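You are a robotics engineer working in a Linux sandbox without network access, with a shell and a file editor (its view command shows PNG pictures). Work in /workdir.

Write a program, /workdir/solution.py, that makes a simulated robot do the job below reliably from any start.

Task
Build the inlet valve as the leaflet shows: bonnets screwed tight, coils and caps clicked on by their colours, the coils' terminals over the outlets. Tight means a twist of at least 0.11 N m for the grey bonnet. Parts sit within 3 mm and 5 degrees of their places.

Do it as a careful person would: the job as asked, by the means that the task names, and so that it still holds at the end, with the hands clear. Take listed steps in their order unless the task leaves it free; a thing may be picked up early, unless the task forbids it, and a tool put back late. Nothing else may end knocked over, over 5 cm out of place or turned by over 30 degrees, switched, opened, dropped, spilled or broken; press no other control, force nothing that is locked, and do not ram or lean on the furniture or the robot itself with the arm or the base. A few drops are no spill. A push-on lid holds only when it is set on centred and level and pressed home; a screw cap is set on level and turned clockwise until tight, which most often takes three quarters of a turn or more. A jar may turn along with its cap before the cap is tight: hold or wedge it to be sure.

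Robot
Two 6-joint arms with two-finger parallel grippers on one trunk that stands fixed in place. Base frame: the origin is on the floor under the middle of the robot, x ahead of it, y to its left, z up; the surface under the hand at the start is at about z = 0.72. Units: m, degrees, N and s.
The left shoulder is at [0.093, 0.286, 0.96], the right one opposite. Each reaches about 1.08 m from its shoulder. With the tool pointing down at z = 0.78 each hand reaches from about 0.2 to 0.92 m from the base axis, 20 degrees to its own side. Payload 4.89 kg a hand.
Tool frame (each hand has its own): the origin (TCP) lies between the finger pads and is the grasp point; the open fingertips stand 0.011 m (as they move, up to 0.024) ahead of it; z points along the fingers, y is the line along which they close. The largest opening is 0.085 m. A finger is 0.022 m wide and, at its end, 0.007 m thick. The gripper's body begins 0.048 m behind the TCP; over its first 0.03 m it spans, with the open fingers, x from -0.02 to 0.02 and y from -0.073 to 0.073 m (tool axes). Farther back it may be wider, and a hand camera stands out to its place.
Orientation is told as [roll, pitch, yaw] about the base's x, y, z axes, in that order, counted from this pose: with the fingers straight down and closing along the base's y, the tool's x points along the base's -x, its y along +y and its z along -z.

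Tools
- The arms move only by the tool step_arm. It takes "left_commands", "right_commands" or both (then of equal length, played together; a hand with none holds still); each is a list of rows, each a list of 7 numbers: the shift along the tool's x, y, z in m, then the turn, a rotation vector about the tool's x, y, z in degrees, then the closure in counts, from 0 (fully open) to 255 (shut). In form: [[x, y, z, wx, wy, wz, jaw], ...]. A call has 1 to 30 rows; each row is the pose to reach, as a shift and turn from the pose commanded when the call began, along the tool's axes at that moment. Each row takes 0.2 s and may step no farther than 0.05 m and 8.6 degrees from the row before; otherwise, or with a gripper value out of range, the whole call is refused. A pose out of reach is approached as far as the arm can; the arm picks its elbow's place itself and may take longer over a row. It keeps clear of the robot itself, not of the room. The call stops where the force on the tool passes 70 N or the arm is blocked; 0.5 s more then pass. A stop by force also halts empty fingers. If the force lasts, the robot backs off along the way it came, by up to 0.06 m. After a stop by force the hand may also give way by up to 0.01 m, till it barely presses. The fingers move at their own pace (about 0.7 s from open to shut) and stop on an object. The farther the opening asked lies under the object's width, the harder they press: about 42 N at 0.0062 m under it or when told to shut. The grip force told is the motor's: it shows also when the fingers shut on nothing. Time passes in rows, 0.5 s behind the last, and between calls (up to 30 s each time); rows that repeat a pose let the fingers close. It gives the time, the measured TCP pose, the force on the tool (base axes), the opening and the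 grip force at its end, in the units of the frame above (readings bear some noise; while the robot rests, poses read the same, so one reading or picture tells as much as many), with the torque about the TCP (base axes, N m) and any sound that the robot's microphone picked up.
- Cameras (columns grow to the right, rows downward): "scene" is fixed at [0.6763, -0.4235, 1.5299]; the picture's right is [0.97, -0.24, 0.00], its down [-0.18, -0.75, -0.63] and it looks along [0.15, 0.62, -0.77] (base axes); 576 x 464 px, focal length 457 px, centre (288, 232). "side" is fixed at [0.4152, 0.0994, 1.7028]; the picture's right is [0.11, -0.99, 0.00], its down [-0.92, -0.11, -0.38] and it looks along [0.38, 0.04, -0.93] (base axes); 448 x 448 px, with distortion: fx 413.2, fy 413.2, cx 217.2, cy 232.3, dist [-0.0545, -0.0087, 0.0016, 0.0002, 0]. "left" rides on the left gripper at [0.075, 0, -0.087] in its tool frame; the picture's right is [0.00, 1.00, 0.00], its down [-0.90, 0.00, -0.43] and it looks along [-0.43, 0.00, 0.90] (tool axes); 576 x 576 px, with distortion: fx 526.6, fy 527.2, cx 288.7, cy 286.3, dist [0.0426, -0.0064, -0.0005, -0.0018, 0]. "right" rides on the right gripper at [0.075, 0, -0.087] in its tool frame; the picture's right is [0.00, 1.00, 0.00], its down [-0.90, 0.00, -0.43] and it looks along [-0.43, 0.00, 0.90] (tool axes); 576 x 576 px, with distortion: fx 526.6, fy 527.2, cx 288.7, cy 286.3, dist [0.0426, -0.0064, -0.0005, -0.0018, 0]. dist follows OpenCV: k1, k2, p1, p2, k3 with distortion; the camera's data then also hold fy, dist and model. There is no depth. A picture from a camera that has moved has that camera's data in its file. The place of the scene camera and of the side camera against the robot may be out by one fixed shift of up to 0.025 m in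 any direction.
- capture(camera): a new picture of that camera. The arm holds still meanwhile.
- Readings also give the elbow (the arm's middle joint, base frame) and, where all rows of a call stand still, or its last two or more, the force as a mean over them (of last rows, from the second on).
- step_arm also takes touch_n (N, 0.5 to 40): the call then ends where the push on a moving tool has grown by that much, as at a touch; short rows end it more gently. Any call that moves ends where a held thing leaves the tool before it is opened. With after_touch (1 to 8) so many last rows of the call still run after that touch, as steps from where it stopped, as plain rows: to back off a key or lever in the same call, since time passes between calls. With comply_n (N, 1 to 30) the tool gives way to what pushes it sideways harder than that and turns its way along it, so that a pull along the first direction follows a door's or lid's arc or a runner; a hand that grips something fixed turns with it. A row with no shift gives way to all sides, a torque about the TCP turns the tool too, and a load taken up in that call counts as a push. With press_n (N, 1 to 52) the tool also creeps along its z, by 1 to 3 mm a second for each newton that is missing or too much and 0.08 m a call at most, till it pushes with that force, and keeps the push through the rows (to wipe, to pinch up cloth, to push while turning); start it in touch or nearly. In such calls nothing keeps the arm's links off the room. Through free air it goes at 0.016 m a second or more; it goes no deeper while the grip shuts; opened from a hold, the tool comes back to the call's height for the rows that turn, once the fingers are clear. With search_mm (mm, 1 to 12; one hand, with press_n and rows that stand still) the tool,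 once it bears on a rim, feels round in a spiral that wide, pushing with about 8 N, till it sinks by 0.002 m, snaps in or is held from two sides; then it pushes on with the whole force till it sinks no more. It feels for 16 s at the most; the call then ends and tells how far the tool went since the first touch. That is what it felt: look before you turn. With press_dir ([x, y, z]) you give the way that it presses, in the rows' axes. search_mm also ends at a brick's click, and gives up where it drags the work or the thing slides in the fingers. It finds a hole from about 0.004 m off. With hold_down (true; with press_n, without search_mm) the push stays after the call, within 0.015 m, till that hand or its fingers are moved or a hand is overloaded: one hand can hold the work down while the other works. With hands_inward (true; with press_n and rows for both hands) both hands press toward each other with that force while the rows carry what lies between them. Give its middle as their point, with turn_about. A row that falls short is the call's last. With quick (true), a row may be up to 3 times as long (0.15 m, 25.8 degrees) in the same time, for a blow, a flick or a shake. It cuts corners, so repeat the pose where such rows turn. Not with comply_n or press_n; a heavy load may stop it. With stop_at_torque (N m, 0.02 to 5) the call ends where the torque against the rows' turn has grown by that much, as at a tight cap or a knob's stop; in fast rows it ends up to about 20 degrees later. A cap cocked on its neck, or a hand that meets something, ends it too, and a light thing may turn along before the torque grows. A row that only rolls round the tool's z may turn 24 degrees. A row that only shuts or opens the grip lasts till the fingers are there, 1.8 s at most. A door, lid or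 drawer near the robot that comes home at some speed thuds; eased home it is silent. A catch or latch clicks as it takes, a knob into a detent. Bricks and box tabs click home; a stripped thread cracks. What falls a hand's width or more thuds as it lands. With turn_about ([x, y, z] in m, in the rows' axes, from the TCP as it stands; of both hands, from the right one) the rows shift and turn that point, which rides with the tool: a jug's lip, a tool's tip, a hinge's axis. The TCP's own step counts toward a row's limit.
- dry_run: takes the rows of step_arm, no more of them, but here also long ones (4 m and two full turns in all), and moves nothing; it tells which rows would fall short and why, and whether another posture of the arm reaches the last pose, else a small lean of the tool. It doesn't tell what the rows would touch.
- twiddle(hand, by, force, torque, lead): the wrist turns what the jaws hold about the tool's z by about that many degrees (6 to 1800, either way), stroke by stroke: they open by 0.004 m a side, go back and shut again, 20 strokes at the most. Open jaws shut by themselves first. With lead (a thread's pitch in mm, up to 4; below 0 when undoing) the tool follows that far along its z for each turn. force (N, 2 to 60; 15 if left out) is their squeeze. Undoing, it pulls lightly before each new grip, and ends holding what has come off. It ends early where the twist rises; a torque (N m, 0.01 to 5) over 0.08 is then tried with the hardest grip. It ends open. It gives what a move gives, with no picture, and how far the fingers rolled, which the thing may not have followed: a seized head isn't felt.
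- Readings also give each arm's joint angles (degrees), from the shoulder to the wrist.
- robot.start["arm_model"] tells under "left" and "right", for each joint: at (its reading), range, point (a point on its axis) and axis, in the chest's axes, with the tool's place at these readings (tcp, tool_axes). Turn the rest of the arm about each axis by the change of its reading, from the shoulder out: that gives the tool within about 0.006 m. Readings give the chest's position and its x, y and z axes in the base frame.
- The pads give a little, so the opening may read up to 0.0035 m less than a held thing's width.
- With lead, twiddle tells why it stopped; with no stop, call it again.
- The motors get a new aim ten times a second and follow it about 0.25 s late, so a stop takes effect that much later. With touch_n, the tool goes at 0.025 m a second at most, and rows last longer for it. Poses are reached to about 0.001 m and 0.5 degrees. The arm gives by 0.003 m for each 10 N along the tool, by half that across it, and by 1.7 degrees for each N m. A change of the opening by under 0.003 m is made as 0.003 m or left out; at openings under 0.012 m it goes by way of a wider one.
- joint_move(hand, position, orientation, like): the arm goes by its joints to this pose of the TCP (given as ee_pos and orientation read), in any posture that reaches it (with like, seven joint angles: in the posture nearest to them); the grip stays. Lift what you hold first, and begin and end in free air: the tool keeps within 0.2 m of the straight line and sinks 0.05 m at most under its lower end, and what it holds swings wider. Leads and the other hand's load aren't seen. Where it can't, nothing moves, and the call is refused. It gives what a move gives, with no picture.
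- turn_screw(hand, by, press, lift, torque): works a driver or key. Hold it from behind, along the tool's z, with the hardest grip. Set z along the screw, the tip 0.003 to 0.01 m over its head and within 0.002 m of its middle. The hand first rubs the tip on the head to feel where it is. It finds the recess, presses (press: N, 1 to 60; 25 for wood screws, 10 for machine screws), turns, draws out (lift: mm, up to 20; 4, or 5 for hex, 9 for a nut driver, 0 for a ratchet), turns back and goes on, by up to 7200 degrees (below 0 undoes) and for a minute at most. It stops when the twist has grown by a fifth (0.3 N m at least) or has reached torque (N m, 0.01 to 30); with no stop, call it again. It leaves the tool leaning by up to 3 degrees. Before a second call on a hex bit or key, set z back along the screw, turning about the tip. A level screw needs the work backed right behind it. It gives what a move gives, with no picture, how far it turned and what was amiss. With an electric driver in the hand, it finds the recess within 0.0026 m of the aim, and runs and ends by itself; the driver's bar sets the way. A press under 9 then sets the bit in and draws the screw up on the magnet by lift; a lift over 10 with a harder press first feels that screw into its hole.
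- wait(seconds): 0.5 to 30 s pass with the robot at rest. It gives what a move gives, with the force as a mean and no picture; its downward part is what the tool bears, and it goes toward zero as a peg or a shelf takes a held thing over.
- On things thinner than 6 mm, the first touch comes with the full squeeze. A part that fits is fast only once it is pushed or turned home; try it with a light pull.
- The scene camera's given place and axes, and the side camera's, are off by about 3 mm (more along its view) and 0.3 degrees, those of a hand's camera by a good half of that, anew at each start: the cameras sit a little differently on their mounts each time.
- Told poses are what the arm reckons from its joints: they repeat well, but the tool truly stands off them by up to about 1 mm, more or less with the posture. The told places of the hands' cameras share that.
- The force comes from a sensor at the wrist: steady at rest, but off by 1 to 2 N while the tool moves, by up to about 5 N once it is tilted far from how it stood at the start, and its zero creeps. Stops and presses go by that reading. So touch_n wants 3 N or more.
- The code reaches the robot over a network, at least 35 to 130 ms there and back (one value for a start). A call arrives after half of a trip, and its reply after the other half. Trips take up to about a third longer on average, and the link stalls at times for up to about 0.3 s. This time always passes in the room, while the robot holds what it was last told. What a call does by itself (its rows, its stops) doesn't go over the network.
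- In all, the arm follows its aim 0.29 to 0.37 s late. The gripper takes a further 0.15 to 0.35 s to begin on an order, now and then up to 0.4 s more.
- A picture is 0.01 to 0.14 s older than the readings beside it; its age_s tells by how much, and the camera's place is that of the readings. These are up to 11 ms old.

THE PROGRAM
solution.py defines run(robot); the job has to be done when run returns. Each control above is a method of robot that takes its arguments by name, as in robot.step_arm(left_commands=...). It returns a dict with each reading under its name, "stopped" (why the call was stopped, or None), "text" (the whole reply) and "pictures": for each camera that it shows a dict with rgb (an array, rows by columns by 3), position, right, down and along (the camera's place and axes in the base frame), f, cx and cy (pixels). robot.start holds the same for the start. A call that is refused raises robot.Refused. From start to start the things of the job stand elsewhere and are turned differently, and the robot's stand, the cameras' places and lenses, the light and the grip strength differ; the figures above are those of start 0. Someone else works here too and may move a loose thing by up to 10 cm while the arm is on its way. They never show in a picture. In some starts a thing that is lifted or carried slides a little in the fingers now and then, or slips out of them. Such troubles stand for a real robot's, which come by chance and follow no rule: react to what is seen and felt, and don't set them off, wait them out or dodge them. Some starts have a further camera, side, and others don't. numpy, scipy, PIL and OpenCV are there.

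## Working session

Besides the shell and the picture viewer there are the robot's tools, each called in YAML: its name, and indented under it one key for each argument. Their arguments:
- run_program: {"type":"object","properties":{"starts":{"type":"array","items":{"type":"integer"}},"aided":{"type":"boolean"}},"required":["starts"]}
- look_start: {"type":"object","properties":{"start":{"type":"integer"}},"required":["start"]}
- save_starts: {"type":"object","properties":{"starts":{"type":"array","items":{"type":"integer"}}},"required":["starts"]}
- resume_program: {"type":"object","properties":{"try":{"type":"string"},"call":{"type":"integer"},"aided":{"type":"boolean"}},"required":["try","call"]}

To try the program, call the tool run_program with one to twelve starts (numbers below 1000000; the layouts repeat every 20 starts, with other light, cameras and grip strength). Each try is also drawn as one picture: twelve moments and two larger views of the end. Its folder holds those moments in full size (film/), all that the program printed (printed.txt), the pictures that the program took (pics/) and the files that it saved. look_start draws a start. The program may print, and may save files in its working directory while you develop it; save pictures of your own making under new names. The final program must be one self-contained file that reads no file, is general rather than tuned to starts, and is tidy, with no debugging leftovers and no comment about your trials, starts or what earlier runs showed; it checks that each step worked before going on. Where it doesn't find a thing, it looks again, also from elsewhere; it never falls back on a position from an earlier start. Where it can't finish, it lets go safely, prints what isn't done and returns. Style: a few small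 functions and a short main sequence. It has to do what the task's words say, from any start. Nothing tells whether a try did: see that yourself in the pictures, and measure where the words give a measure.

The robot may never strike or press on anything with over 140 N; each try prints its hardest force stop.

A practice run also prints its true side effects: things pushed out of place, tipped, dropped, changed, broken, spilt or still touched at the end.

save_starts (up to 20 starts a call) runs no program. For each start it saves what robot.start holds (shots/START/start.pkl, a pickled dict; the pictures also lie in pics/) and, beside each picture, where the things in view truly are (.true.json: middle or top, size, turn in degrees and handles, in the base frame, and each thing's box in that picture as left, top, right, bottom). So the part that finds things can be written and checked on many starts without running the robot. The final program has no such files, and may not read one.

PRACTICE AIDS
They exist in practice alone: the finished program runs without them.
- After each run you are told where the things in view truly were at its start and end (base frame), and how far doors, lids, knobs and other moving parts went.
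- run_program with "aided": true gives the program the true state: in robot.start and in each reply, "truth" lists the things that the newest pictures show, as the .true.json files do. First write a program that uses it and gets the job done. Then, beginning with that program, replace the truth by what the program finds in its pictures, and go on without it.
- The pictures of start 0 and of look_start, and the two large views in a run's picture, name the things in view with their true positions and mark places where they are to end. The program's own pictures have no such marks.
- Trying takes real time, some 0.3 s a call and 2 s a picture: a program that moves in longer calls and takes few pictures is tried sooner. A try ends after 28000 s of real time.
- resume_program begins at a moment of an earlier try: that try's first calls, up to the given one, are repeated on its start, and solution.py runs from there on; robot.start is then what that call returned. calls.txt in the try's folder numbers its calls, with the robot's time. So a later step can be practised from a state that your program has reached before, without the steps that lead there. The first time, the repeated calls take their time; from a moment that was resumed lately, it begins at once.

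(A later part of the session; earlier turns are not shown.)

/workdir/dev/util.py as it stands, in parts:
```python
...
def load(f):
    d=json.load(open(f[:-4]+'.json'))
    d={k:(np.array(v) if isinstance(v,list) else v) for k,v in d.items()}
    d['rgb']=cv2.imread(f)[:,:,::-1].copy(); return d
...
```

```bash
cd /workdir && ls runs | tail -15 && cat runs/009_start22/notes.txt | cut -c1-220
```

```text
007_start39
008_start1
008_start13
009_start22
009_start24
009_start25
009_start26
009_start28
009_start30
009_start32
009_start34
009_start35
009_start36
009_start38
009_start39
left valve [790.09  -0.58 720.5 ] -0.15 [-0.26  1.25 -1.26] [0.88 0.82 0.8  0.87]
right valve [790.15  -0.05 720.3 ] -0.05 [1.43 0.91 1.03] [0.89 0.82 0.83 0.87]
survey ['plun 0.70 t0 ', 'diap 0.69 t106 ', 'plun 0.39 t87 '] 17
black diaphragm 0.89 [784.25 231.25 737.61] tilt 0.00 left w 17 lean 0.00 0.00 to [790.26  63.42 756.  ] True t 153.10
  pregrasp [ 0.01  0.13 -0.01] [0.86] true [ 0.4 -0.5  0.6] tilt 0/0
  grip 13.70 17 5.7 [-0.5 -0.1  1.1] [-0.19  0.03  0.  ]
  in hand [-0.18  0.29  0.28] [-0.62 -0.97  0.  ] [0.63] [0.33] true [0.  0.5 0.3] tilt 0/0
  valve [-0.17 -0.22] 0.04 [0.83]
  down [-0.15  0.1  -0.1 ] [-0.6  0.2  4.1]
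  press {} [-0.05  0.1  -0.1 ] [-0.8  0.2  4. ]
  sits 0.63 -0.50 0.42 true [0.3 0.8 0.5] tilt 0/0
black diaphragm 0.83 [821.28 279.13 737.81] tilt 0.00 left w 17 lean 0.00 0.00 to [789.93  -0.8  756.  ] True t 186.60
  pregrasp [ 0.23 -0.16  0.  ] [0.77] true [-0.8  0.8  0.8] tilt 0/0
  grip 14.00 17 5.7 [0.8 0.  0.7] [ 0.19  0.04 -0.49]
  in hand [-0.43  0.59  0.1 ] [-0.26 -1.3   0.01] [0.58] [0.24] true [-0.4  1.   0.6] tilt 1/0
  valve [0.12 0.11] -0.05 [0.82]
  down [-0.75  0.59  1.3 ] [-0.7 -0.5  0.2]
  press {} [-0.55 -0.51 -1.7 ] [-1.2 -1.5  3.2]
  sits 0.59 -1.00 0.36 true [0.3 0.6 0.5] tilt 0/0
black diaphragm 0.74 [703.15 162.38 730.12] tilt 105.21 right w 17 lean 55.21 55.00 to [580.15   9.3  733.43] False t 221.10
  pregrasp [ 0.07 -0.06  0.35] [0.75] true [-0.5 -0.7  0.1] tilt 105/105
  grip 14.00 17 7.6 [0.2 1.4 1.5] [-0.17 -0.1  -0.26]
  in hand [0.86 0.09 0.15] [-0.24 -0.16  0.29] [0.72] [0.52] true [-0.  -0.2  0.5] tilt 103/105
  valve [0. 0.] 0.00 [0.]
  down [ 0.05 -0.47 -0.96] [1.6 1.6 1.5]
black diaphragm 0.71 [573.63  -0.48 729.86] tilt 104.46 right w 17 lean 64.87 40.00 to [580.15   0.12 720.3 ] False t 275.40
  pregrasp [0.65 0.05 1.  ] [0.77] true [-0.6 -0.4  0.8] tilt 104/104
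   ! 294.20 step_arm {'stopped': 'stopped in row 2 (right hand): the held thing left the tool; the commanded pose is now the measured one'}
  grip 14.80 17 8.3 [2.1 0.7 1. ] [-0.36  0.18 -0.09]
  in hand [ 0.46 -0.01  0.09] [-0.29 -0.84  0.25] [0.67] [0.43] true [0.5 0.3 0.6] tilt 2/0
  valve [-0.04 -0.39] 0.14 [0.06]
  down [0.37 0.34 0.84] [0.8 1.3 1.6]
black diaphragm 0.87 [580.67  -0.24 729.81] tilt 0.00 right w 17 lean 0.00 0.00 to [790.1  -64.05 755.8 ] True t 321.00
  pregrasp [-0.13  0.47  0.  ] [0.87] true [-0.  -0.5  0.8] tilt 0/0
  grip 14.00 17 5.4 [0.1 0.4 0.6] [-0.29 -0.37 -0.78]
  in hand [0.12 0.58 0.53] [ 0.73 -0.94 -0.  ] [0.63] [0.37] true [-0.5  0.3  0.9] tilt 0/0
  valve [ 0.01 -0.17] -0.01 [0.87]
  down [0.11 0.22 1.1 ] [-0.8  1.   3.3]
  press {} [0.11 0.02 1.  ] [-0.1  2.6  3.7]
  sits 0.72 0.00 0.51 true [-0.1  0.2  0.3] tilt 0/0
steel plunger 0.75 [776.77 368.45 734.51] tilt 0.52 left w 10 lean 0.52 0.00 to [790.23  63.31 765.5 ] True t 366.40
  pregrasp [ 0.11 -0.03  0.  ] [0.72] true [-0.4 -0.4 -0.5] tilt 0/1
  grip 10.00 10 40.9 [-0.2 -0.9  1.1] [ 0.72  0.55 -0.09]
  in hand [-0.29 -0.18 -0.18] [ 0.4   0.85 -0.  ] [0.59] [0.58] true [-0.1  0.7 -0.7] tilt 1/0
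  valve [-0.27 -0.07] 0.04 [0.74]
  down [ 0.59  0.16 -0.7 ] [0.3 0.  0.8]
  press {} [ 0.19  0.26 -2.6 ] [ 0.3 -0.2  5.1]
  sits 0.48 0.50 0.30 true [0.1 0.8 0.5] tilt 0/0
steel plunger 0.77 [846.9  363.97 735.38] tilt 0.00 left w 10 lean 0.00 0.00 to [789.78  -0.76 765.5 ] True t 400.30
  pregrasp [ 0.34 -0.19 -0.02] [0.74] true [-1.2 -0.4  0.4] tilt 0/0
  grip 10.00 10 41.2 [ 0.3 -0.9  0.3] [ 0.23 -0.63  0.26]
  in hand [-0.37 -0.25 -0.15] [ 0.46 -0.2  -0.  ] [0.61] [0.54] true [-0.4 -0.2  0.5] tilt 0/0
  valve [0.31 0.06] -0.02 [0.79]
  down [ 0.21 -0.41 -0.7 ] [-0.5 -0.1  1.6]
  press {} [ 0.21 -0.21 -1.6 ] [-1.3  0.2  7.1]
  sits 0.47 1.00 0.31 true [-0.4  1.1  0.5] tilt 0/0
steel plunger 0.73 [704.84  29.91 735.38] tilt 0.00 left w 10 lean 0.00 0.00 to [789.93 -64.69 765.5 ] True t 434.40
  pregrasp [ 0.09 -0.12 -0.01] [0.73] true [ 0.1 -0.2  0.4] tilt 0/0
  grip 10.00 10 40.6 [-0.2 -0.5  1. ] [-0.03  0.19  0.67]
  in hand [-0.59 -0.31 -0.4 ] [ 0.34  0.01 -0.  ] [0.52] [0.46] true [-0.4  0.3 -0.1] tilt 0/0
  valve [ 0.1  -0.21] -0.03 [0.78]
  down [ 0.29 -0.   -0.5 ] [ 0.5 -1.   1. ]
  press {} [ 0.09 -0.2  -2.1 ] [-0.3 -0.3  5.5]
  sits 0.29 1.00 0.30 true [-0.9  0.4  0.5] tilt 0/0
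grey bonnet 0.82 [888.24 211.24 754.02] tilt 0.00 left w 16.40 lean 0.00 0.00 to [790.39  63.1  756.  ] True t 471.80
  pregrasp [0.08 0.07 0.  ] [0.76] true [ 0.4 -0.6  0. ] tilt 0/0
  grip 16.00 16.40 37.2 [ 0.2 -0.8  1.1] [ 0.39 -0.71  0.02]
  in hand [-1.06 -0.43  0.18] [-0.18  0.04  0.  ] [0.34] [0.52] true [-1.2 -0.   0.1] tilt 0/0
  valve [-0.22  0.08] 0.08 [0.79]
  down [-0.67  0.11  6.2 ] [-3.9  1.9  1.3]
  press {} [-0.57  0.11  6.1 ] [-5.3  2.5  6.7]
  twiddle 1050.00 None
  sits 0.37 -1.50 0.34 true [ 1.1 -0.6 -0. ] tilt 0/0
grey bonnet 0.80 [942.45  76.59 742.54] tilt 105.01 right w 16.40 lean 45.03 60.00 to [540.16   0.05 720.3 ] False t 574.80
  pregrasp [0.42 0.1  0.8 ] [0.78] true [-0.7 -0.1  1.2] tilt 105/105
  grip 16.40 16.40 37.2 [1.5 1.  0.8] [ 0.18 -0.14 -0.65]
  in hand [-0.31 -0.47  1.34] [ 0.4  -0.5  -0.69] [0.48] [0.51] true [-0.6 -0.6  1.6] tilt 1/0
  valve [-0.07 -0.35] 0.10 [0.27]
  down [ 0.28 -0.11  0.49] [1.5 2.  0.9]
grey bonnet 0.82 [541.81   0.19 746.31] tilt 0.00 left w 16.40 lean 0.00 0.00 to [789.97  -0.81 756.  ] True t 620.80
  pregrasp [ 0.2  -0.11 -0.02] [0.75] true [-0.9  0.   0.3] tilt 0/0
  grip 16.00 16.40 38.0 [0.  0.1 0.4] [0.27 0.61 0.1 ]
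  in hand [-0.49  0.2   0.54] [-0.22 -0.    0.  ] [0.48] [0.55] true [-0.5  1.   0.3] tilt 0/0
  valve [0.53 0.19] -0.16 [0.87]
  down [-0.3   0.52  6.6 ] [-0.2 -0.5  0.4]
  press {} [-0.2   0.42  6.6 ] [-1.6  0.4  7.4]
  twiddle 1040.00 None
  sits 0.40 1.00 0.30 true [-0.4 -0.7 -1. ] tilt 0/0
grey bonnet 0.78 [915.97 285.95 742.05] tilt 104.75 left w 38 lean 19.75 20.00 to [580.5  -24.82 741.89] False t 725.90
  pregrasp [-0.09  0.05  0.16] [0.73] true [-0.9  0.4 -0.1] tilt 105/105
  grip 38.70 38 38.2 [-0.6  0.3  1.2] [ 0.09 -0.59  0.3 ]
  in hand [ 0.1   0.49 -0.05] [ 0.08 -0.03 -0.89] [0.67] [0.61] true [-0.6  0.6 -1. ] tilt 105/105
  valve [0. 0.] 0.00 [0.]
  down [ 0.1   0.17 -1.38] [ 0.4 -0.3  1.9]
grey bonnet 0.73 [580.54   0.61 734.12] tilt 104.33 right w 16.40 lean 54.33 50.00 to [580.16   0.01 720.3 ] False t 759.00
  pregrasp [-0.24  0.13 -0.35] [0.76] true [ 0.   0.3 -0.3] tilt 105/104
  grip 16.40 16.40 39.5 [-0.2  1.8  0.6] [-0.03 -0.23 -0.19]
  in hand [ 0.68 -0.34  0.02] [ 0.31  0.34 -0.36] [0.51] [0.62] true [ 0.6  0.6 -0.7] tilt 1/0
  valve [-0.21  0.26] -0.04 [0.32]
  down [0.35 0.54 0.12] [1.  2.1 1.5]
grey bonnet 0.81 [579.76  -0.56 746.27] tilt 0.00 right w 16.40 lean 0.00 0.00 to [790.09 -64.22 755.8 ] True t 803.90
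  pregrasp [0.31 0.17 0.  ] [0.78] true [-0.3  0.3  0.3] tilt 0/0
  grip 16.40 16.40 35.3 [ 0.5  0.6 -0.7] [ 0.08 -0.08 -0.43]
  in hand [-0.28  0.21  0.4 ] [ 0.03  0.26 -0.  ] [0.35] [0.53] true [-0.9  0.1  0.2] tilt 0/0
  valve [0.16 0.73] -0.09 [0.87]
  down [-0.05 -0.41  7.1 ] [0.8 0.3 0.8]
  press {} [ 0.05 -0.41  7.1 ] [-1.4 -0.2  8.6]
   ! 905.70 twiddle {'stopped': 'the twist at the wrist rose to the torque asked for'}
  twiddle 1035.00 the twist at the wrist rose to the torque asked for
  sits 0.40 0.50 0.32 true [-0.4 -0.4 -0.2] tilt 0/0
orange strainer 0.84 [669.84 -55.38 733.69] tilt 0.00 left w 4 lean 0.00 0.00 to [842.64  31.15 754.5 ] True t 918.10
  pregrasp [-0.52 -0.33  0.02] [0.82] true [0.9 0.3 0.7] tilt 0/0
  grip 4.00 4 36.8 [0.4 0.  0.2] [-0.14 -0.3  -0.38]
  in hand [-0.22 -0.54  0.01] [-1.25 -0.54  0.01] [0.69] [0.72] true [-0.2 -0.   0.2] tilt 0/0
  valve [-0.3   0.58] 0.01 [0.64]
  down [ 0.17 -0.14  2.3 ] [ 0.3 -0.5  0.4]
  press {} [ 0.47 -0.14 -0.2 ] [-3.6  1.8 13.4]
  sits 0.46 -2.00 0.28 true [-0.3 -0.7  1. ] tilt 0/0
orange strainer 0.87 [ 801.37 -278.39  741.58] tilt 0.00 right w 4 lean 0.00 0.00 to [842.24 -31.63 754.3 ] True t 973.10
  pregrasp [-0.21  0.1   0.01] [0.85] true [0.1 0.3 0.6] tilt 0/0
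  grip 4.00 4 36.9 [0.7 0.4 0.3] [ 0.71  0.28 -0.31]
  in hand [-0.8   0.67 -0.2 ] [ 0.72 -1.07  0.01] [0.77] [0.7] true [-0.4  0.3 -0.2] tilt 1/0
  valve [0.51 0.06] 0.08 [0.64]
  down [-0.09  0.5  -0.1 ] [-0.2  1.2  2.7]
  press {} [ 0.11  0.6  -0.2 ] [-2.3  0.  12. ]
  sits 0.54 0.00 0.32 true [-0.5  0.2  0.8] tilt 0/0
red cap 0.92 [ 806.46 -217.3   741.35] tilt 0.00 right w 33.30 lean 0.00 0.00 to [580.83   0.83 720.3 ] False t 1012.60
  pregrasp [ 0.15 -0.08 -0.05] [0.91] true [-0.7  0.1 -0.7] tilt 0/0
  grip 33.50 33.30 37.8 [0.7 1.  0.2] [ 0.15  0.04 -0.08]
  in hand [-1.03 -0.24  1.25] [ 0.13 -0.17 -0.  ] [0.82] [0.7] true [-0.7 -0.1 -0. ] tilt 0/0
  valve [0. 0.] 0.00 [0.]
  down [-0.03 -0.33 -0.23] [0.7 0.8 1.2]
red cap 0.87 [580.99  -0.1  732.76] tilt 0.43 left w 33.30 lean 0.43 0.00 to [842.33  31.74 758.5 ] True t 1053.10
  pregrasp [-0.13 -0.06 -0.03] [0.86] true [ 0.7 -0.9 -1.3] tilt 0/0
  grip 33.50 33.30 38.4 [ 0.3 -0.4  1.2] [-0.18 -0.6  -0.05]
  in hand [-0.65 -0.21  0.6 ] [ 0.4   0.02 -0.  ] [0.77] [0.69] true [ 0.3  0.  -1.2] tilt 1/0
  valve [ 0.09 -0.09] -0.03 [0.61]
  down [-0.34 -0.02  0.47] [0.3 0.1 3. ]
  press {} [ 0.46 -0.22 -0.03] [-0.7  0.2 11.6]
   ! 1080.30 step_arm {'heard': 'snap'}
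  press 20 -0.90 [-4.6  2.  20.5]
  sits 0.73 -2.00 0.52 true [-0.4  0.5 -0. ] tilt 0/0
blue cap 0.89 [ 696.42 -193.77  735.87] tilt 89.61 left w 33.30 lean 44.61 45.00 to [580.29   0.86 720.5 ] False t 1099.30
  pregrasp [ 0.04 -0.57  0.61] [0.78] true [0.7 0.4 0. ] tilt 90/90
  grip 33.10 33.30 36.4 [0.  2.5 2.3] [ 0.17  0.58 -0.28]
  in hand [-0.23 -0.11  0.44] [0.67 0.34 0.67] [0.78] [0.61] true [ 0.4  0.3 -1.3] tilt 1/0
  valve [0. 0.] 0.00 [0.]
  down [ 0.02  0.09 -0.61] [ 0.2 -3.5 -1.9]
blue cap 0.89 [580.87   0.63 732.95] tilt 0.08 right w 33.30 lean 0.08 0.00 to [842.79 -31.5  758.3 ] True t 1137.70
  pregrasp [ 0.13  0.41 -0.04] [0.88] true [ 0.  -0.  -1.1] tilt 0/0
  grip 32.80 33.30 34.9 [1.2 1.2 1.1] [ 0.08 -0.17  0.25]
  in hand [-0.56  0.09  0.24] [-0.09  0.1   0.  ] [0.73] [0.66] true [ 0.2  0.4 -1.8] tilt 1/1
  valve [-0.18 -0.24] -0.15 [0.55]
  down [-0.03 -0.03  0.07] [0.7 0.7 1.2]
  press {} [ 0.67  0.07 -0.33] [-2.5 -0.8 13.1]
  press 20 -0.10 [-2.9  0.4 19.7]
   ! 1171.60 step_arm {'heard': 'snap'}
  press 28 -0.80 [-7.4 -2.6 27.9]
  sits 0.66 -1.50 0.40 true [ 0.1 -0.5 -0.2] tilt 0/0
red coil 0.89 [ 898.39 -282.3   741.3 ] tilt 0.00 right w 37.60 lean 0.00 0.00 to [790.9   64.33 778.8 ] True t 1186.20
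  pregrasp [ 0.01  0.21 -0.02] [0.86] true [0.4 0.1 0.3] tilt 0/0
  grip 37.60 37.60 35.1 [1.  0.6 0.8] [ 0.3   0.29 -0.35]
  in hand [-0.38  0.1   1.19] [ 0.04 -0.33  0.  ] [0.85] [0.78] true [ 0.5 -0.4  0. ] tilt 0/0
  valve [0.29 0.28] 0.11 [0.67]
  down [0.13 0.09 1.93] [0.1 0.8 3.2]
  press {} [0.23 0.29 1.73] [-2.3 -0.5 11.9]
  press 20 -0.10 [-4.8 -2.2 20.7]
  press 28 -0.10 [-5.4 -1.2 27.2]
   ! 1229.60 step_arm {'heard': 'snap'}
  press 36 -1.20 [-8.3 -2.4 36.1]
  sits 0.70 1.50 0.55 true [ 0.1  0.4 -0.7] tilt 0/0
yellow coil 0.83 [ 945.77 -125.19  741.02] tilt 0.00 right w 37.60 lean 10.00 10.00 to [580.94   1.03 720.3 ] False t 1242.70
  pregrasp [ 0.06 -0.06 -0.01] [0.77] true [-0.3 -0.2 -0. ] tilt 0/0
  grip 37.60 37.60 37.2 [0.9 0.9 0.3] [ 0.02 -0.57 -0.38]
  in hand [-0.25 -0.46  0.85] [-0.01 -0.71 -0.  ] [0.78] [0.75] true [ 0.5  0.4 -0.2] tilt 1/0
  valve [0. 0.] 0.00 [0.]
  down [ 0.62 -0.06 -0.22] [0.7 0.8 0.7]
yellow coil 0.84 [581.55   0.44 733.54] tilt 0.00 left w 37.60 lean 0.00 0.00 to [790.29  -0.13 779.  ] True t 1284.00
  pregrasp [-0.05 -0.09 -0.09] [0.85] true [0.3 0.3 0.4] tilt 0/0
  grip 37.60 37.60 37.9 [ 0.7 -0.1  0.4] [ 0.13 -0.22 -0.58]
  in hand [-0.64 -0.16  1.38] [-0.01 -0.41  0.  ] [0.79] [0.77] true [-0.3  0.9  0.8] tilt 0/0
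  valve [0.97 0.11] -0.03 [0.92]
  down [0.04 0.12 2.23] [ 0.3 -0.5  0.4]
  press {} [ 0.14 -0.18  2.13] [-2.5  0.1 11.2]
  press 20 -0.10 [-4.6  1.8 20.1]
  press 28 0.00 [-6.6  2.7 27.4]
  press 36 -0.70 [-8.4  2.4 36.7]
   ! 1326.90 step_arm {'heard': 'snap'}
  press 44 -0.80 [-11.7   4.3  44.3]
  sits 0.68 0.50 0.45 true [ 0.3 -0.  -0.5] tilt 0/0
blue coil 0.83 [ 898.69 -212.28  741.34] tilt 0.00 right w 37.60 lean 0.00 0.00 to [790.82 -63.39 778.8 ] True t 1346.50
  pregrasp [ 0.09  0.26 -0.04] [0.85] true [-0.2  0.   0.3] tilt 0/0
  grip 37.60 37.60 37.9 [0.3 0.1 0.8] [-0.21  0.42 -0.84]
  in hand [ 0.14 -0.    1.28] [-0.18 -0.33  0.  ] [0.85] [0.77] true [ 0.8 -0.1  0.9] tilt 1/0
  valve [ 0.66 -0.11] 0.03 [0.67]
  down [ 0.39 -0.11  2.33] [0.5 0.9 1.4]
  press {} [0.59 0.09 2.13] [-2.6  0.2 11.9]
   ! 1376.80 step_arm {'heard': 'snap'}
  press 20 -0.90 [-4.7 -0.8 19.2]
  sits 0.68 0.50 0.53 true [ 0.5 -0.5 -0.7] tilt 0/0
```

```bash
cd /workdir && grep -h twiddle runs/009_*/notes.txt | grep -v '!' | sort | uniq -c; grep -n twiddle runs/009_start22/calls.txt | cut -c1-400; ls runs/009_start22
```

```text
      2   twiddle 1035.00 the twist at the wrist rose to the torque asked for
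      6   twiddle 1040.00 None
     22   twiddle 1050.00 None
      2   twiddle 1060.00 None
200:200 559.9 s twiddle
235:235 709.9 s twiddle
283:283 905.7 s twiddle
calls.txt
film
film.png
log.pkl
notes.txt
pics
printed.txt
solution.py
```

```bash
cd /workdir && for s in 24 25 26 28 30 32 34 35 36 38 39; do echo "== $s"; grep -E "OFF|MISHAP|NOT THERE|!" runs/009_start$s/notes.txt | grep -v "'heard': 'snap'" | grep -v "twiddle" | cut -c1-230 | awk '{k=$0; gsub(/[0-9.-]+/,"",k); c[k]++; if (c[k]<=3) print}' ; done
```

```text
== 24
== 25
NOT THERE grey bonnet
   ! 1126.70 step_arm {'stopped': 'stopped in row 5 (left hand): the held thing left the tool; the commanded pose is now the measured one'}
MISHAP red coil it slipped out
  in hand [-0.93  0.06  0.13] [ 0.01 -1.18 -0.  ] [0.46] [0.28] OFF [1.  0.1 3.1] tilt 2/0
   ! 1389.80 step_arm {'stopped': 'stopped in row 4 (right hand): the held thing left the tool; the commanded pose is now the measured one'}
MISHAP blue coil it slipped out
== 26
  pregrasp [-0.63  0.51  1.99] [0.67] OFF [-0.9 -0.5  2.7] tilt 105/105
  in hand [0.99 0.01 1.57] [ 0.33 -0.25 -0.57] [0.4] [0.46] OFF [ 1.8 -0.2  2. ] tilt 0/0
   ! 1077.90 step_arm {'stopped': 'stopped in row 8 (right hand): it sank and bears again, or is held from two sides; the commanded pose is now the measured one'}
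== 28
   ! 196.90 step_arm {'stopped': 'stopped in row 2 (left hand): the held thing left the tool; the commanded pose is now the measured one'}
MISHAP black diaphragm the jaws missed it
  pregrasp [ 0. -0. -0.] [0.] OFF [ 6.1 50.6  1.4] tilt 0/0
MISHAP black diaphragm it has moved
  in hand [-0.1   0.05 -0.08] [ 0.61 -1.71 -0.02] [0.57] [0.31] OFF [0.  0.4 2.2] tilt 1/0
   ! 591.80 step_arm {'stopped': 'stopped in row 8 (right hand): the held thing left the tool; the commanded pose is now the measured one'}
   ! 988.20 step_arm {'stopped': 'stopped in row 12 (left hand): the arm was blocked (hand on something outside); the commanded pose is now the measured one'}
MISHAP grey bonnet the hand met something
   ! 1088.50 step_arm {'stopped': 'stopped in row 12 (left hand): the arm was blocked (hand on something outside); the commanded pose is now the measured one'}
MISHAP grey bonnet the hand met something
   ! 1191.50 step_arm {'stopped': 'stopped in row 12 (left hand): the arm was blocked (hand on something outside); the commanded pose is now the measured one'}
MISHAP grey bonnet the hand met something
   ! 1481.40 step_arm {'stopped': 'stopped in row 16 (left hand): the arm was blocked; the commanded pose is now the measured one'}
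   ! 1483.80 step_arm {'stopped': 'stopped in row 4 (left hand): the arm was blocked; the commanded pose is now the measured one'}
   ! 1576.50 step_arm {'stopped': 'stopped in row 2 (left hand): the arm was blocked; the commanded pose is now the measured one'}
== 30
  sits 0.57 -3.00 0.37 OFF [ 0.9  0.2 -2.1] tilt 19/0
NOT THERE grey bonnet
  in hand [ 0.42 -0.19  0.23] [-0.2   1.88 -0.16] [0.44] [0.21] OFF [-1.9  0.2  2.8] tilt 1/0
  in hand [-0.17  0.17  2.29] [-0.33  0.04  0.  ] [0.71] [0.65] OFF [0.2 0.5 2.4] tilt 1/0
== 32
   ! 804.10 step_arm {'stopped': 'stopped in row 6 (right hand): the held thing left the tool; the commanded pose is now the measured one'}
MISHAP orange strainer it slipped out
MISHAP orange strainer it has moved
  pregrasp [-0.29 -0.51 -0.33] [0.19] OFF [-0.3  0.3  0.4] tilt 89/93
MISHAP orange strainer it has moved
MISHAP orange strainer it has moved
== 34
   ! 388.40 step_arm {'stopped': 'stopped in row 3 (left hand): the force on the tool passed its limit at 400 N (the readings are from after the stop); the commanded pose is now the measured one', 'left hand out of reach, approach
MISHAP grey bonnet the hand met something
   ! 389.40 step_arm {'stopped': 'stopped in row 2 (left hand): the force on the tool passed its limit at 600 N (the readings are from after the stop); the commanded pose is now the measured one', 'left hand out of reach, approach
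MISHAP grey bonnet the hand met something
  pregrasp [-0.05  0.17 -0.03] [0.67] OFF [-1.2  0.2  6.4] tilt 0/0
  in hand [0.23 0.12 1.02] [ 0.41 -0.26 -0.  ] [0.29] [0.55] OFF [ 0.7 -0.5  6.8] tilt 0/0
  sits 0.28 0.50 0.26 OFF [-0.9  1.   6.1] tilt 0/0
  pregrasp [-0.52  0.55 -0.03] [0.56] OFF [-0.6 -1.2  7.1] tilt 0/0
  in hand [ 0.26 -0.04  0.3 ] [-1.42 -0.47 -0.04] [0.54] [0.57] OFF [-1.1 -0.2  7.2] tilt 1/0
  in hand [0.11 0.4  0.14] [ 0.19 -0.36  0.02] [0.4] [0.51] OFF [-0.1  0.3  6.2] tilt 2/0
MISHAP orange strainer it does not go in
  pregrasp [-0.47  0.39 -0.01] [0.54] OFF [-0.8  0.4  6.1] tilt 0/0
  in hand [0.07 0.48 0.12] [ 0.31 -0.23  0.02] [0.41] [0.57] OFF [ 0.2 -0.5  5.9] tilt 1/0
   ! 920.80 step_arm {'stopped': 'stopped in row 8 (left hand): it sank and bears again, or is held from two sides; the commanded pose is now the measured one'}
  in hand [0.11 0.53 0.09] [ 0.1  -0.11  0.01] [0.45] [0.61] OFF [0.3 0.2 5.7] tilt 1/0
MISHAP orange strainer it does not go in
  pregrasp [-0.17  0.27 -0.01] [0.51] OFF [-0.5 -0.6  6. ] tilt 0/0
  in hand [0.49 0.19 0.47] [-1.67 -2.2   0.02] [0.5] [0.51] OFF [-1.   0.6  7.2] tilt 0/0
   ! 977.30 step_arm {'stopped': 'stopped in row 8 (left hand): it sank and bears again, or is held from two sides; the commanded pose is now the measured one'}
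  in hand [ 0.88 -0.59  0.47] [-1.01 -0.05 -0.04] [0.51] [0.61] OFF [ 0.3 -1.3  7. ] tilt 4/0
MISHAP orange strainer it does not go in
  pregrasp [-0.12  0.04 -0.  ] [0.5] OFF [-0.3 -0.7  6.1] tilt 0/0
  in hand [-0.07  0.04 -0.15] [-1.5   0.31 -0.03] [0.56] [0.59] OFF [-1.4 -0.3  5.8] tilt 1/1
   ! 1036.20 step_arm {'stopped': 'stopped in row 8 (left hand): it sank and bears again, or is held from two sides; the commanded pose is now the measured one'}
  in hand [0.21 0.44 0.22] [ 0.23 -0.49  0.02] [0.43] [0.56] OFF [0.5 0.1 6.4] tilt 2/0
  pregrasp [-0.39  0.1  -0.01] [0.47] OFF [-0.6 -0.6  6. ] tilt 0/0
  in hand [1.51 0.47 0.84] [ 0.58 -0.91  0.02] [0.44] [0.52] OFF [1.7 0.2 7.3] tilt 1/0
  in hand [1.16 0.32 0.72] [ 0.71 -0.8   0.  ] [0.41] [0.41] OFF [ 1.6 -0.5  6.6] tilt 4/0
  pregrasp [-0.3   0.26 -0.01] [0.53] OFF [-0.6 -0.4  6.1] tilt 0/0
  in hand [ 0.58 -0.04  0.37] [-1.39 -0.15 -0.02] [0.53] [0.55] OFF [-0.4  0.4  6.9] tilt 1/0
  in hand [0.56 0.34 0.33] [ 0.32 -0.45  0.03] [0.42] [0.54] OFF [1.3 0.7 5.7] tilt 2/0
  pregrasp [-0.33  0.15 -0.01] [0.52] OFF [-0.9  0.2  6. ] tilt 0/0
  in hand [0.82 0.35 0.64] [ 0.4  -0.5   0.03] [0.4] [0.47] OFF [ 1.3 -0.1  5.3] tilt 2/0
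  in hand [0.92 0.29 0.57] [0.37 0.03 0.03] [0.41] [0.45] OFF [ 1.3 -0.6  6.4] tilt 4/0
  pregrasp [ 0.    0.25 -0.01] [0.51] OFF [-0.4 -0.5  6.1] tilt 0/0
  in hand [ 0.24 -0.06  0.21] [-1.31 -0.38 -0.02] [0.52] [0.55] OFF [-0.8 -0.2  6.4] tilt 1/0
  in hand [0.53 0.45 0.33] [ 0.2  -0.38  0.03] [0.43] [0.58] OFF [1.3 1.1 5.6] tilt 3/0
  pregrasp [-0.35  0.14 -0.01] [0.53] OFF [-1.2 -0.3  6.1] tilt 0/0
  in hand [0.04 0.01 0.01] [-1.36 -0.43 -0.02] [0.53] [0.57] OFF [-1.  -0.4  6.9] tilt 2/0
  in hand [ 0.31 -0.52  0.2 ] [-1.43 -0.22 -0.03] [0.49] [0.62] OFF [0.9 0.6 6.7] tilt 3/0
  in hand [ 0.23 -0.12  0.33] [ 1.79 -1.08 -0.  ] [0.33] [0.4] OFF [ 1.9 -0.   6.7] tilt 2/0
  in hand [ 1.07 -0.56  0.44] [-0.86 -0.11 -0.04] [0.5] [0.59] OFF [ 1.6 -1.1  6.6] tilt 4/0
  pregrasp [-0.03  0.37 -0.01] [0.51] OFF [-0.9 -0.1  6.1] tilt 0/0
  in hand [0.27 0.42 0.18] [ 0.21 -0.24  0.04] [0.37] [0.51] OFF [-0.1 -0.8  6.5] tilt 1/0
  in hand [ 0.39 -0.71  0.21] [-1.39 -0.05 -0.04] [0.58] [0.65] OFF [-0.2 -1.3  6.5] tilt 3/0
  pregrasp [-0.5   0.22 -0.01] [0.5] OFF [-0.3  0.3  6.1] tilt 0/0
  in hand [ 0.26 -0.56  0.12] [-1.63 -0.15 -0.06] [0.52] [0.55] OFF [0.7 0.6 5.7] tilt 0/0
  in hand [ 0.34 -0.53  0.27] [-1.7  -0.3  -0.04] [0.55] [0.65] OFF [0.3 0.  5.7] tilt 0/0
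  in hand [0.05 0.04 0.14] [-1.3  -1.08 -0.02] [0.49] [0.52] OFF [-1.5  0.1  6.4] tilt 0/0
  in hand [0.44 0.4  0.2 ] [0.1  0.1  0.01] [0.41] [0.54] OFF [0.8 0.8 6.5] tilt 3/0
  in hand [0.34 0.63 0.25] [ 0.29 -0.4   0.03] [0.55] [0.49] OFF [-0.7  0.2  5.5] tilt 2/0
== 35
NOT THERE grey bonnet
   ! 625.40 step_arm {'stopped': 'stopped in row 6 (right hand): the held thing left the tool; the commanded pose is now the measured one', 'heard': 'thud'}
MISHAP grey bonnet it slipped out
== 36
MISHAP steel plunger no way to take the steel plunger
MISHAP steel plunger no way to take the steel plunger
MISHAP steel plunger no way to take the steel plunger
== 38
   ! 223.70 step_arm {'stopped': 'stopped in row 2 (left hand): the held thing left the tool; the commanded pose is now the measured one'}
  pregrasp [ 0.06 -0.24  0.56] [0.68] OFF [ 0.4 -0.9 -0.2] tilt 89/93
  in hand [-0.16 -0.52  0.33] [-0.18  0.73  0.18] [0.48] [0.4] OFF [-0.9  0.2  0.3] tilt 5/0
== 39
   ! 192.10 step_arm {'stopped': 'stopped in row 2 (left hand): the held thing left the tool; the commanded pose is now the measured one'}
MISHAP black diaphragm the jaws missed it
```

```bash
cd /workdir && grep -n -B3 -A6 "400 N" runs/009_start34/notes.txt | cut -c1-520; echo; grep -n -B4 -A3 "988.20" runs/009_start28/notes.txt | cut -c1-420;  grep -n -B2 -A8 "1481.40" runs/009_start28/notes.txt | cut -c1-420; awk '$2>370 && $2<410' runs/009_start34/calls.txt
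```

```text
55-  in hand [0.17 0.17 0.81] [ 0.1  -0.13  0.22] [0.59] [0.52] true [ 1.   0.1 -0.1] tilt 0/0
56-  valve [ 0.06 -0.16] 0.33 [0.52]
57-  down [-0.19 -0.22  0.  ] [4.2 4.4 3. ]
58:   ! 388.40 step_arm {'stopped': 'stopped in row 3 (left hand): the force on the tool passed its limit at 400 N (the readings are from after the stop); the commanded pose is now the measured one', 'left hand out of reach, approached as far as the arm can': "row 2 (row 2: the arm would meet the robot's body; short by 0.004 m and 0.0 degrees)"}
59-MISHAP grey bonnet the hand met something
60-   ! 389.40 step_arm {'stopped': 'stopped in row 2 (left hand): the force on the tool passed its limit at 600 N (the readings are from after the stop); the commanded pose is now the measured one', 'left hand out of reach, approached as far as the arm can': "row 1 (row 1: the arm would meet the robot's body; short by 0.009 m and 0.0 degrees)"}
61-MISHAP grey bonnet the hand met something
62-grey bonnet 0.73 [525.77  55.02 745.31] tilt 0.00 left w 16.40 lean 0.00 0.00 to [791.01 164.52 754.8 ] True t 399.90
63-  pregrasp [-0.2  -0.5   0.02] [0.68] true [-0.1  0.7 -0.7] tilt 0/0
64-  grip 16.30 16.40 37.2 [ 0.3 -0.5  1. ] [-0.25  0.5   0.03]

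92-  press {} [0.07 0.03 6.7 ] [0.5 0.3 8.6]
93-  twiddle 1050.00 None
94-  sits 0.48 -0.50 0.35 true [ 0.9 -0.1  0.4] tilt 0/0
95-grey bonnet 0.80 [854.1  228.81 738.28] tilt 116.03 left w 16.40 lean 66.03 50.00 to [619.85  18.47 720.9 ] False t 976.30
96:   ! 988.20 step_arm {'stopped': 'stopped in row 12 (left hand): the arm was blocked (hand on something outside); the commanded pose is now the measured one'}
97-MISHAP grey bonnet the hand met something
98-survey [] 7
99-grey bonnet 0.81 [854.09 228.96 737.95] tilt 116.09 left w 16.40 lean 66.10 50.00 to [619.85  18.47 720.9 ] False t 1076.40
114-survey [] 8
115-grey bonnet 0.71 [854.15 229.02 738.09] tilt 116.05 left w 16.40 lean 66.06 50.00 to [619.85  18.47 720.9 ] False t 1475.00
116:   ! 1481.40 step_arm {'stopped': 'stopped in row 16 (left hand): the arm was blocked; the commanded pose is now the measured one'}
117-   ! 1483.80 step_arm {'stopped': 'stopped in row 4 (left hand): the arm was blocked; the commanded pose is now the measured one'}
118-MISHAP grey bonnet the hand met something
119-survey ['bonn 0.67 t117 ', 'coil 0.47 t24 '] 9
120-grey bonnet 0.68 [854.07 229.02 738.03] tilt 115.88 left w 16.40 lean 65.88 50.00 to [619.85  18.47 720.9 ] False t 1567.20
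121-   ! 1574.30 step_arm {'stopped': 'stopped in row 16 (left hand): the arm was blocked (hand on something outside); the commanded pose is now the measured one'}
122-   ! 1576.50 step_arm {'stopped': 'stopped in row 2 (left hand): the arm was blocked; the commanded pose is now the measured one'}
123-MISHAP grey bonnet the hand met something
124-survey [] 7
156 370.6 s step_arm
157 375.7 s step_arm
158 379.2 s step_arm
159 379.3 s capture
160 382.8 s step_arm
161 384.4 s step_arm
162 385.9 s step_arm
163 388.4 s step_arm
164 389.4 s step_arm
165 395.1 s step_arm
166 395.2 s capture
167 399.9 s step_arm
168 400.0 s capture
169 403.6 s step_arm
170 403.7 s capture
171 406.8 s step_arm
172 408.3 s step_arm
```

View /workdir/runs/009_start28/film.png

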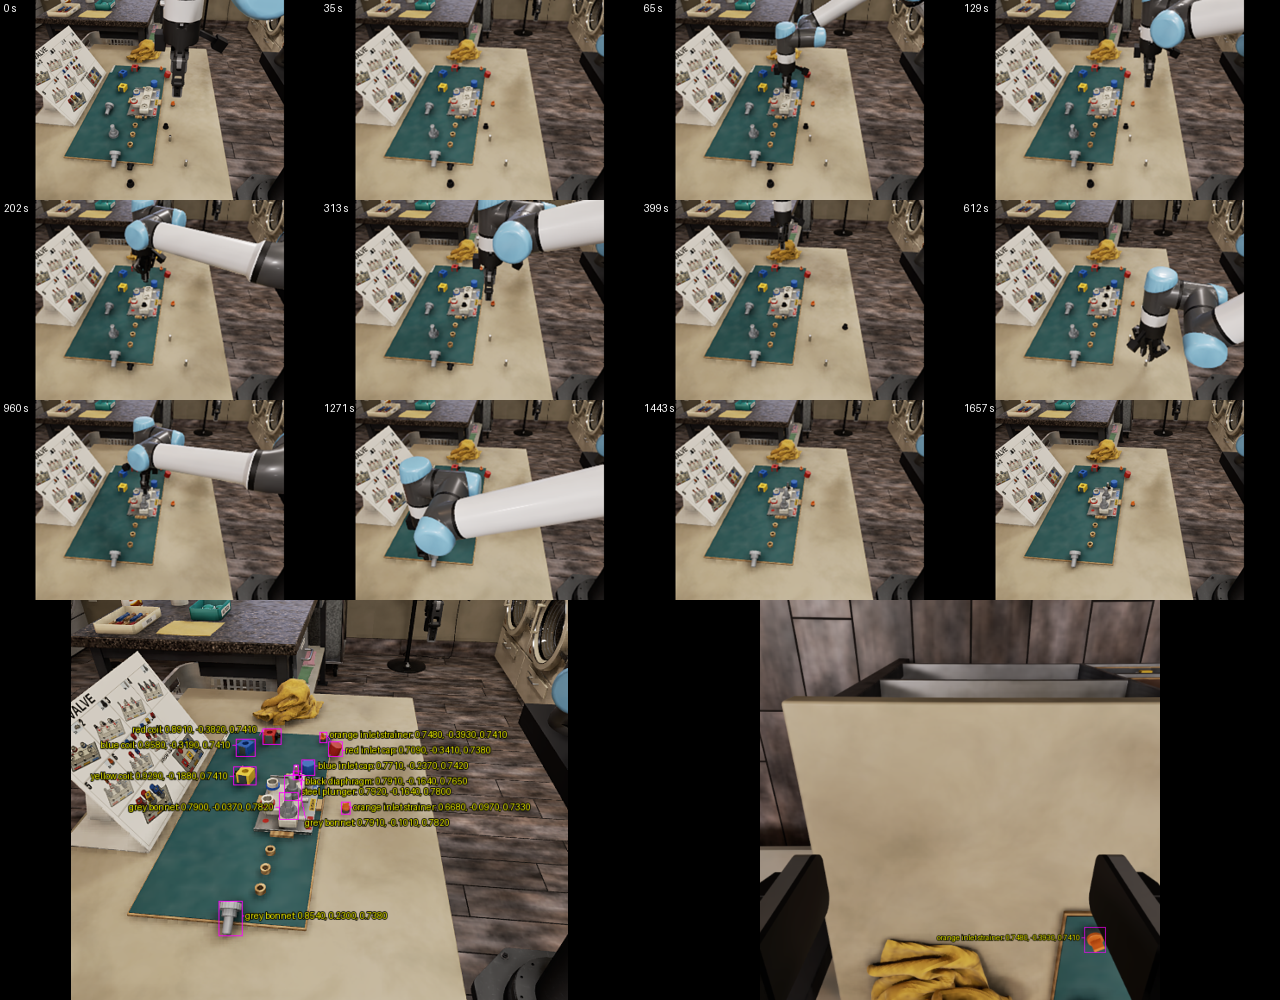

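```bash
cd /workdir && sed -n 50,125p runs/009_start34/notes.txt | cut -c1-200; python3 - <<'E'
import pickle
s=pickle.load(open('shots/14/start.pkl','rb'))
import pprint; pprint.pprint(s['arm_model']); print([k for k in s])
E
```

```text
  press {} [ 0.12 -0.42 -2.  ] [-0.9  0.4  6.1]
  sits 0.24 0.50 0.22 true [-1.1 -1.3 -0.7] tilt 0/0
grey bonnet 0.82 [938.65 237.   741.21] tilt 104.77 left w 38 lean 40.77 65.00 to [540.31  41.95 719.3 ] False t 354.90
  pregrasp [-0.14  0.07 -0.22] [0.45] true [ 0.2 -0.7 -1.3] tilt 105/105
  grip 38.40 38 38.1 [1.8 0.  2.1] [-0.27  0.12 -0.55]
  in hand [0.17 0.17 0.81] [ 0.1  -0.13  0.22] [0.59] [0.52] true [ 1.   0.1 -0.1] tilt 0/0
  valve [ 0.06 -0.16] 0.33 [0.52]
  down [-0.19 -0.22  0.  ] [4.2 4.4 3. ]
   ! 388.40 step_arm {'stopped': 'stopped in row 3 (left hand): the force on the tool passed its limit at 400 N (the readings are from after the stop); the commanded pose is now the measured one', 'le
MISHAP grey bonnet the hand met something
   ! 389.40 step_arm {'stopped': 'stopped in row 2 (left hand): the force on the tool passed its limit at 600 N (the readings are from after the stop); the commanded pose is now the measured one', 'le
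MISHAP grey bonnet the hand met something
grey bonnet 0.73 [525.77  55.02 745.31] tilt 0.00 left w 16.40 lean 0.00 0.00 to [791.01 164.52 754.8 ] True t 399.90
  pregrasp [-0.2  -0.5   0.02] [0.68] true [-0.1  0.7 -0.7] tilt 0/0
  grip 16.30 16.40 37.2 [ 0.3 -0.5  1. ] [-0.25  0.5   0.03]
  in hand [-0.07  0.04  0.67] [ 0.21  0.13 -0.  ] [0.3] [0.54] true [ 0.  -0.6 -0.5] tilt 0/0
  valve [-0.85  0.08] 0.12 [0.78]
  down [-0.03  0.2   6.8 ] [ 0.6 -0.2  0.7]
  press {} [-0.23  0.1   6.8 ] [-1.4  0.5  8.1]
  twiddle 1050.00 None
  sits 0.29 0.00 0.34 true [-0.2  0.6 -1.2] tilt 0/0
grey bonnet 0.81 [887.78 312.51 752.85] tilt 0.00 left w 16.40 lean 0.00 0.00 to [789.8 100.6 754.8] True t 505.10
  pregrasp [ 0.29 -0.1   0.01] [0.76] true [-0.4  0.2 -1.1] tilt 0/0
  grip 16.10 16.40 37.8 [ 0.1 -0.1  0.8] [-0.29  0.32  0.17]
  in hand [-0.09  0.16 -0.28] [-0.43  0.04  0.  ] [0.32] [0.49] true [-0.5 -0.7 -1.9] tilt 0/0
  valve [0.55 0.47] -0.11 [0.83]
  down [0.16 0.02 6.1 ] [0.6 0.3 0.5]
  press {} [0.16 0.02 6.  ] [-1.7  1.1  7.9]
  twiddle 1050.00 None
  sits 0.28 1.00 0.29 true [-0.6  1.  -1.2] tilt 0/0
grey bonnet 0.83 [853.07 444.08 737.31] tilt 116.30 left w 16.40 lean 66.35 50.00 to [619.69 -17.99 719.3 ] False t 608.50
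  pregrasp [0.02 0.03 0.35] [0.83] true [ 0.3  0.2 -0.1] tilt 116/116
  grip 16.30 16.40 35.3 [2.7 3.  2.2] [-0.3  -0.03  0.17]
  in hand [ 0.01 -0.1   0.08] [ 0.31 -0.33 -0.37] [0.5] [0.54] true [-0.6 -1.  -0.3] tilt 1/0
  valve [ 0.04 -0.36] 0.07 [0.07]
  down [0.23 0.22 0.  ] [3.3 3.  2. ]
grey bonnet 0.76 [620.08 -17.97 752.46] tilt 0.00 right w 16.40 lean 0.00 0.00 to [790.16  36.25 762.1 ] True t 653.30
  pregrasp [-0.05  0.17 -0.03] [0.67] OFF [-1.2  0.2  6.4] tilt 0/0
  grip 16.30 16.40 35.7 [-0.7 -0.2  0.7] [-0.11 -0.62 -0.47]
  in hand [0.23 0.12 1.02] [ 0.41 -0.26 -0.  ] [0.29] [0.55] OFF [ 0.7 -0.5  6.8] tilt 0/0
  valve [0.8  0.14] -0.11 [0.79]
  down [-0.24 -0.5   7.4 ] [-3.3 -0.9  0.4]
  press {} [-0.34 -0.4   7.4 ] [-5.8 -4.4  7.9]
  twiddle 1050.00 None
  sits 0.28 0.50 0.26 OFF [-0.9  1.   6.1] tilt 0/0
orange strainer 0.84 [674.02  37.65 732.82] tilt 0.00 left w 4 lean 0.00 0.00 to [842.52 132.79 753.3 ] True t 762.00
  pregrasp [-0.16 -0.04  0.01] [0.83] true [-0.6  0.3 -0.2] tilt 0/0
  grip 3.90 4 37.7 [ 0.8 -0.7  0.6] [ 0.66  0.6  -0.47]
  in hand [-0.66  0.39 -0.24] [ 0.57 -0.95  0.01] [0.52] [0.65] true [ 0.3 -0.2 -0.9] tilt 0/0
  valve [ 0.02 -0.35] 0.17 [0.5]
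  down [-0.45 -0.49  0.1 ] [ 1.9 -2.4  3.6]
  press {} [ 0.05 -0.59  0.1 ] [-2.   0.6 12.3]
  sits 0.46 -1.00 0.22 true [ 0.6 -0.6 -0.2] tilt 0/0
orange strainer 0.78 [568.11 -82.34 740.14] tilt 0.00 left w 4 lean 0.00 0.00 to [842.29  68.59 753.3 ] True t 810.30
  pregrasp [-0.52  0.55 -0.03] [0.56] OFF [-0.6 -1.2  7.1] tilt 0/0
  grip 3.90 4 37.9 [ 0.9 -0.1  0.7] [ 0.46  0.37 -0.59]
  in hand [ 0.26 -0.04  0.3 ] [-1.42 -0.47 -0.04] [0.54] [0.57] OFF [-1.1 -0.2  7.2] tilt 1/0
  valve [ 0.67 -0.49] 0.06 [0.59]
  down [0.11 0.25 9.9 ] [0.1 0.  0.4]
  press {} [0.31 0.25 7.4 ] [-3.4  1.3 11.5]
  press {'search_mm': 4} [-0.49  1.85  6.5 ] [3.6 2.4 7.8]
  in hand [0.11 0.4  0.14] [ 0.19 -0.36  0.02] [0.4] [0.51] OFF [-0.1  0.3  6.2] tilt 2/0
  valve [0. 0.] 0.00 [0.]
  down [ 0.14 -0.55  7.7 ] [ 0.3 -0.9  0.7]
MISHAP orange strainer it does not go in
orange strainer 0.84 [581.09 -19.53 740.12] tilt 0.00 left w 4 lean 0.00 0.00 to [842.99  68.15 753.3 ] True t 882.60
  pregrasp [-0.47  0.39 -0.01] [0.54] OFF [-0.8  0.4  6.1] tilt 0/0
  grip 3.90 4 37.7 [ 1.  -0.5  0.4] [0.54 0.07 0.21]
  in hand [0.07 0.48 0.12] [ 0.31 -0.23  0.02] [0.41] [0.57] OFF [ 0.2 -0.5  5.9] tilt 1/0
  valve [-0.93  0.74] 0.34 [0.44]
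  down [ 0.35 -0.1   6.8 ] [ 0.  -0.5  1.6]
  press {} [ 0.55 -0.1   6.7 ] [-1.8 -1.1 11.4]
   ! 920.80 step_arm {'stopped': 'stopped in row 8 (left hand): it sank and bears again, or is held from two sides; the commanded pose is now the measured one'}
  press {'search_mm': 4} [ 1.55 -2.2   6.8 ] [ 0.3 -0.2  0.5]
  in hand [0.11 0.53 0.09] [ 0.1  -0.11  0.01] [0.45] [0.61] OFF [0.3 0.2 5.7] tilt 1/0
  valve [0. 0.] 0.00 [0.]
{'left': {'at': [-6.57, 4.7, 0.0, 96.92, 101.63, 90.01, -6.57],
          'axis': [[0.0, 0.0, -1.0],
                   [-0.1145, 0.9934, 0.0],
                   [0.0, 0.0, 0.0],
                   [-0.1145, 0.9934, 0.0],
                   [0.1145, -0.9934, 0.0],
                   [0.9934, 0.1145, 0.0001],
                   [-0.0001, -0.0002, 1.0]],
          'point': [[0.06, 0.42, 0.0],
                    [0.0758, 0.2829, 0.0],
                    [0.0758, 0.2829, 0.0],
                    [0.0954, 0.417, 0.4236],
                    [0.4768, 0.461, 0.3446],
                    [0.4914, 0.3348, 0.3446],
                    [0.5907, 0.3463, 0.2446]],
          'range': [[-170.0, 170.0],
                    [-95.0, 112.0],
                    [0.0, 0.0],
                    [2.0, 164.0],
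                    [-66.0, 273.0],
                    [-170.0, 170.0],
                    [-175.0, 175.0]],
          'slides': [False, False, False, False, False, False, False],
          'tcp': [0.5907, 0.3463, 0.1025],
          'tool_axes': [[-1.0, -0.0001, -0.0001],
                        [-0.0001, 1.0, 0.0002],
                        [0.0001, 0.0002, -1.0]]},
 'right': {'at': [17.13, 16.6, 0.0, 88.72, 105.3, 89.98, 17.13],
           'axis': [[0.0, 0.0, 1.0],
                    [-0.2945, 0.9557, 0.0],
                    [0.0, 0.0, 0.0],
                    [-0.2945, 0.9557, 0.0],
                    [0.2945, -0.9557, 0.0],
                    [-0.9557, -0.2945, 0.0004],
                    [-0.0005, 0.0002, -1.0]],
           'point': [[0.06, -0.42, 0.0],
                     [0.0194, -0.2881, 0.0],
                     [0.0194, -0.2881, 0.0],
                     [0.174, -0.3776, 0.4073],
                     [0.5353, -0.2662, 0.3037],
                     [0.4979, -0.1449, 0.3037],
                     [0.5934, -0.1154, 0.2037]],
           'range': [[-170.0, 170.0],
                     [-95.0, 112.0],
                     [0.0, 0.0],
                     [2.0, 164.0],
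                     [-66.0, 273.0],
                     [-170.0, 170.0],
                     [-175.0, 175.0]],
           'slides': [False, False, False, False, False, False, False],
           'tcp': [0.5933, -0.1154, 0.0616],
           'tool_axes': [[-1.0, 0.0001, 0.0005],
                         [0.0001, 1.0, 0.0002],
                         [-0.0005, 0.0002, -1.0]]}}
['stopped', 'text', 't', 'left_ee_pos', 'left_orientation', 'left_wrist_force', 'left_moment', 'left_grip_width', 'left_gripper_force', 'left_joint angles', 'left_elbow', 'right_ee_pos', 'right_orientation', 'right_wrist_force', 'right_moment', 'right_grip_width', 'right_gripper_force', 'right_joint angles', 'right_elbow', 'chest position', 'chest axes', 'pictures', 'arm_model']
```

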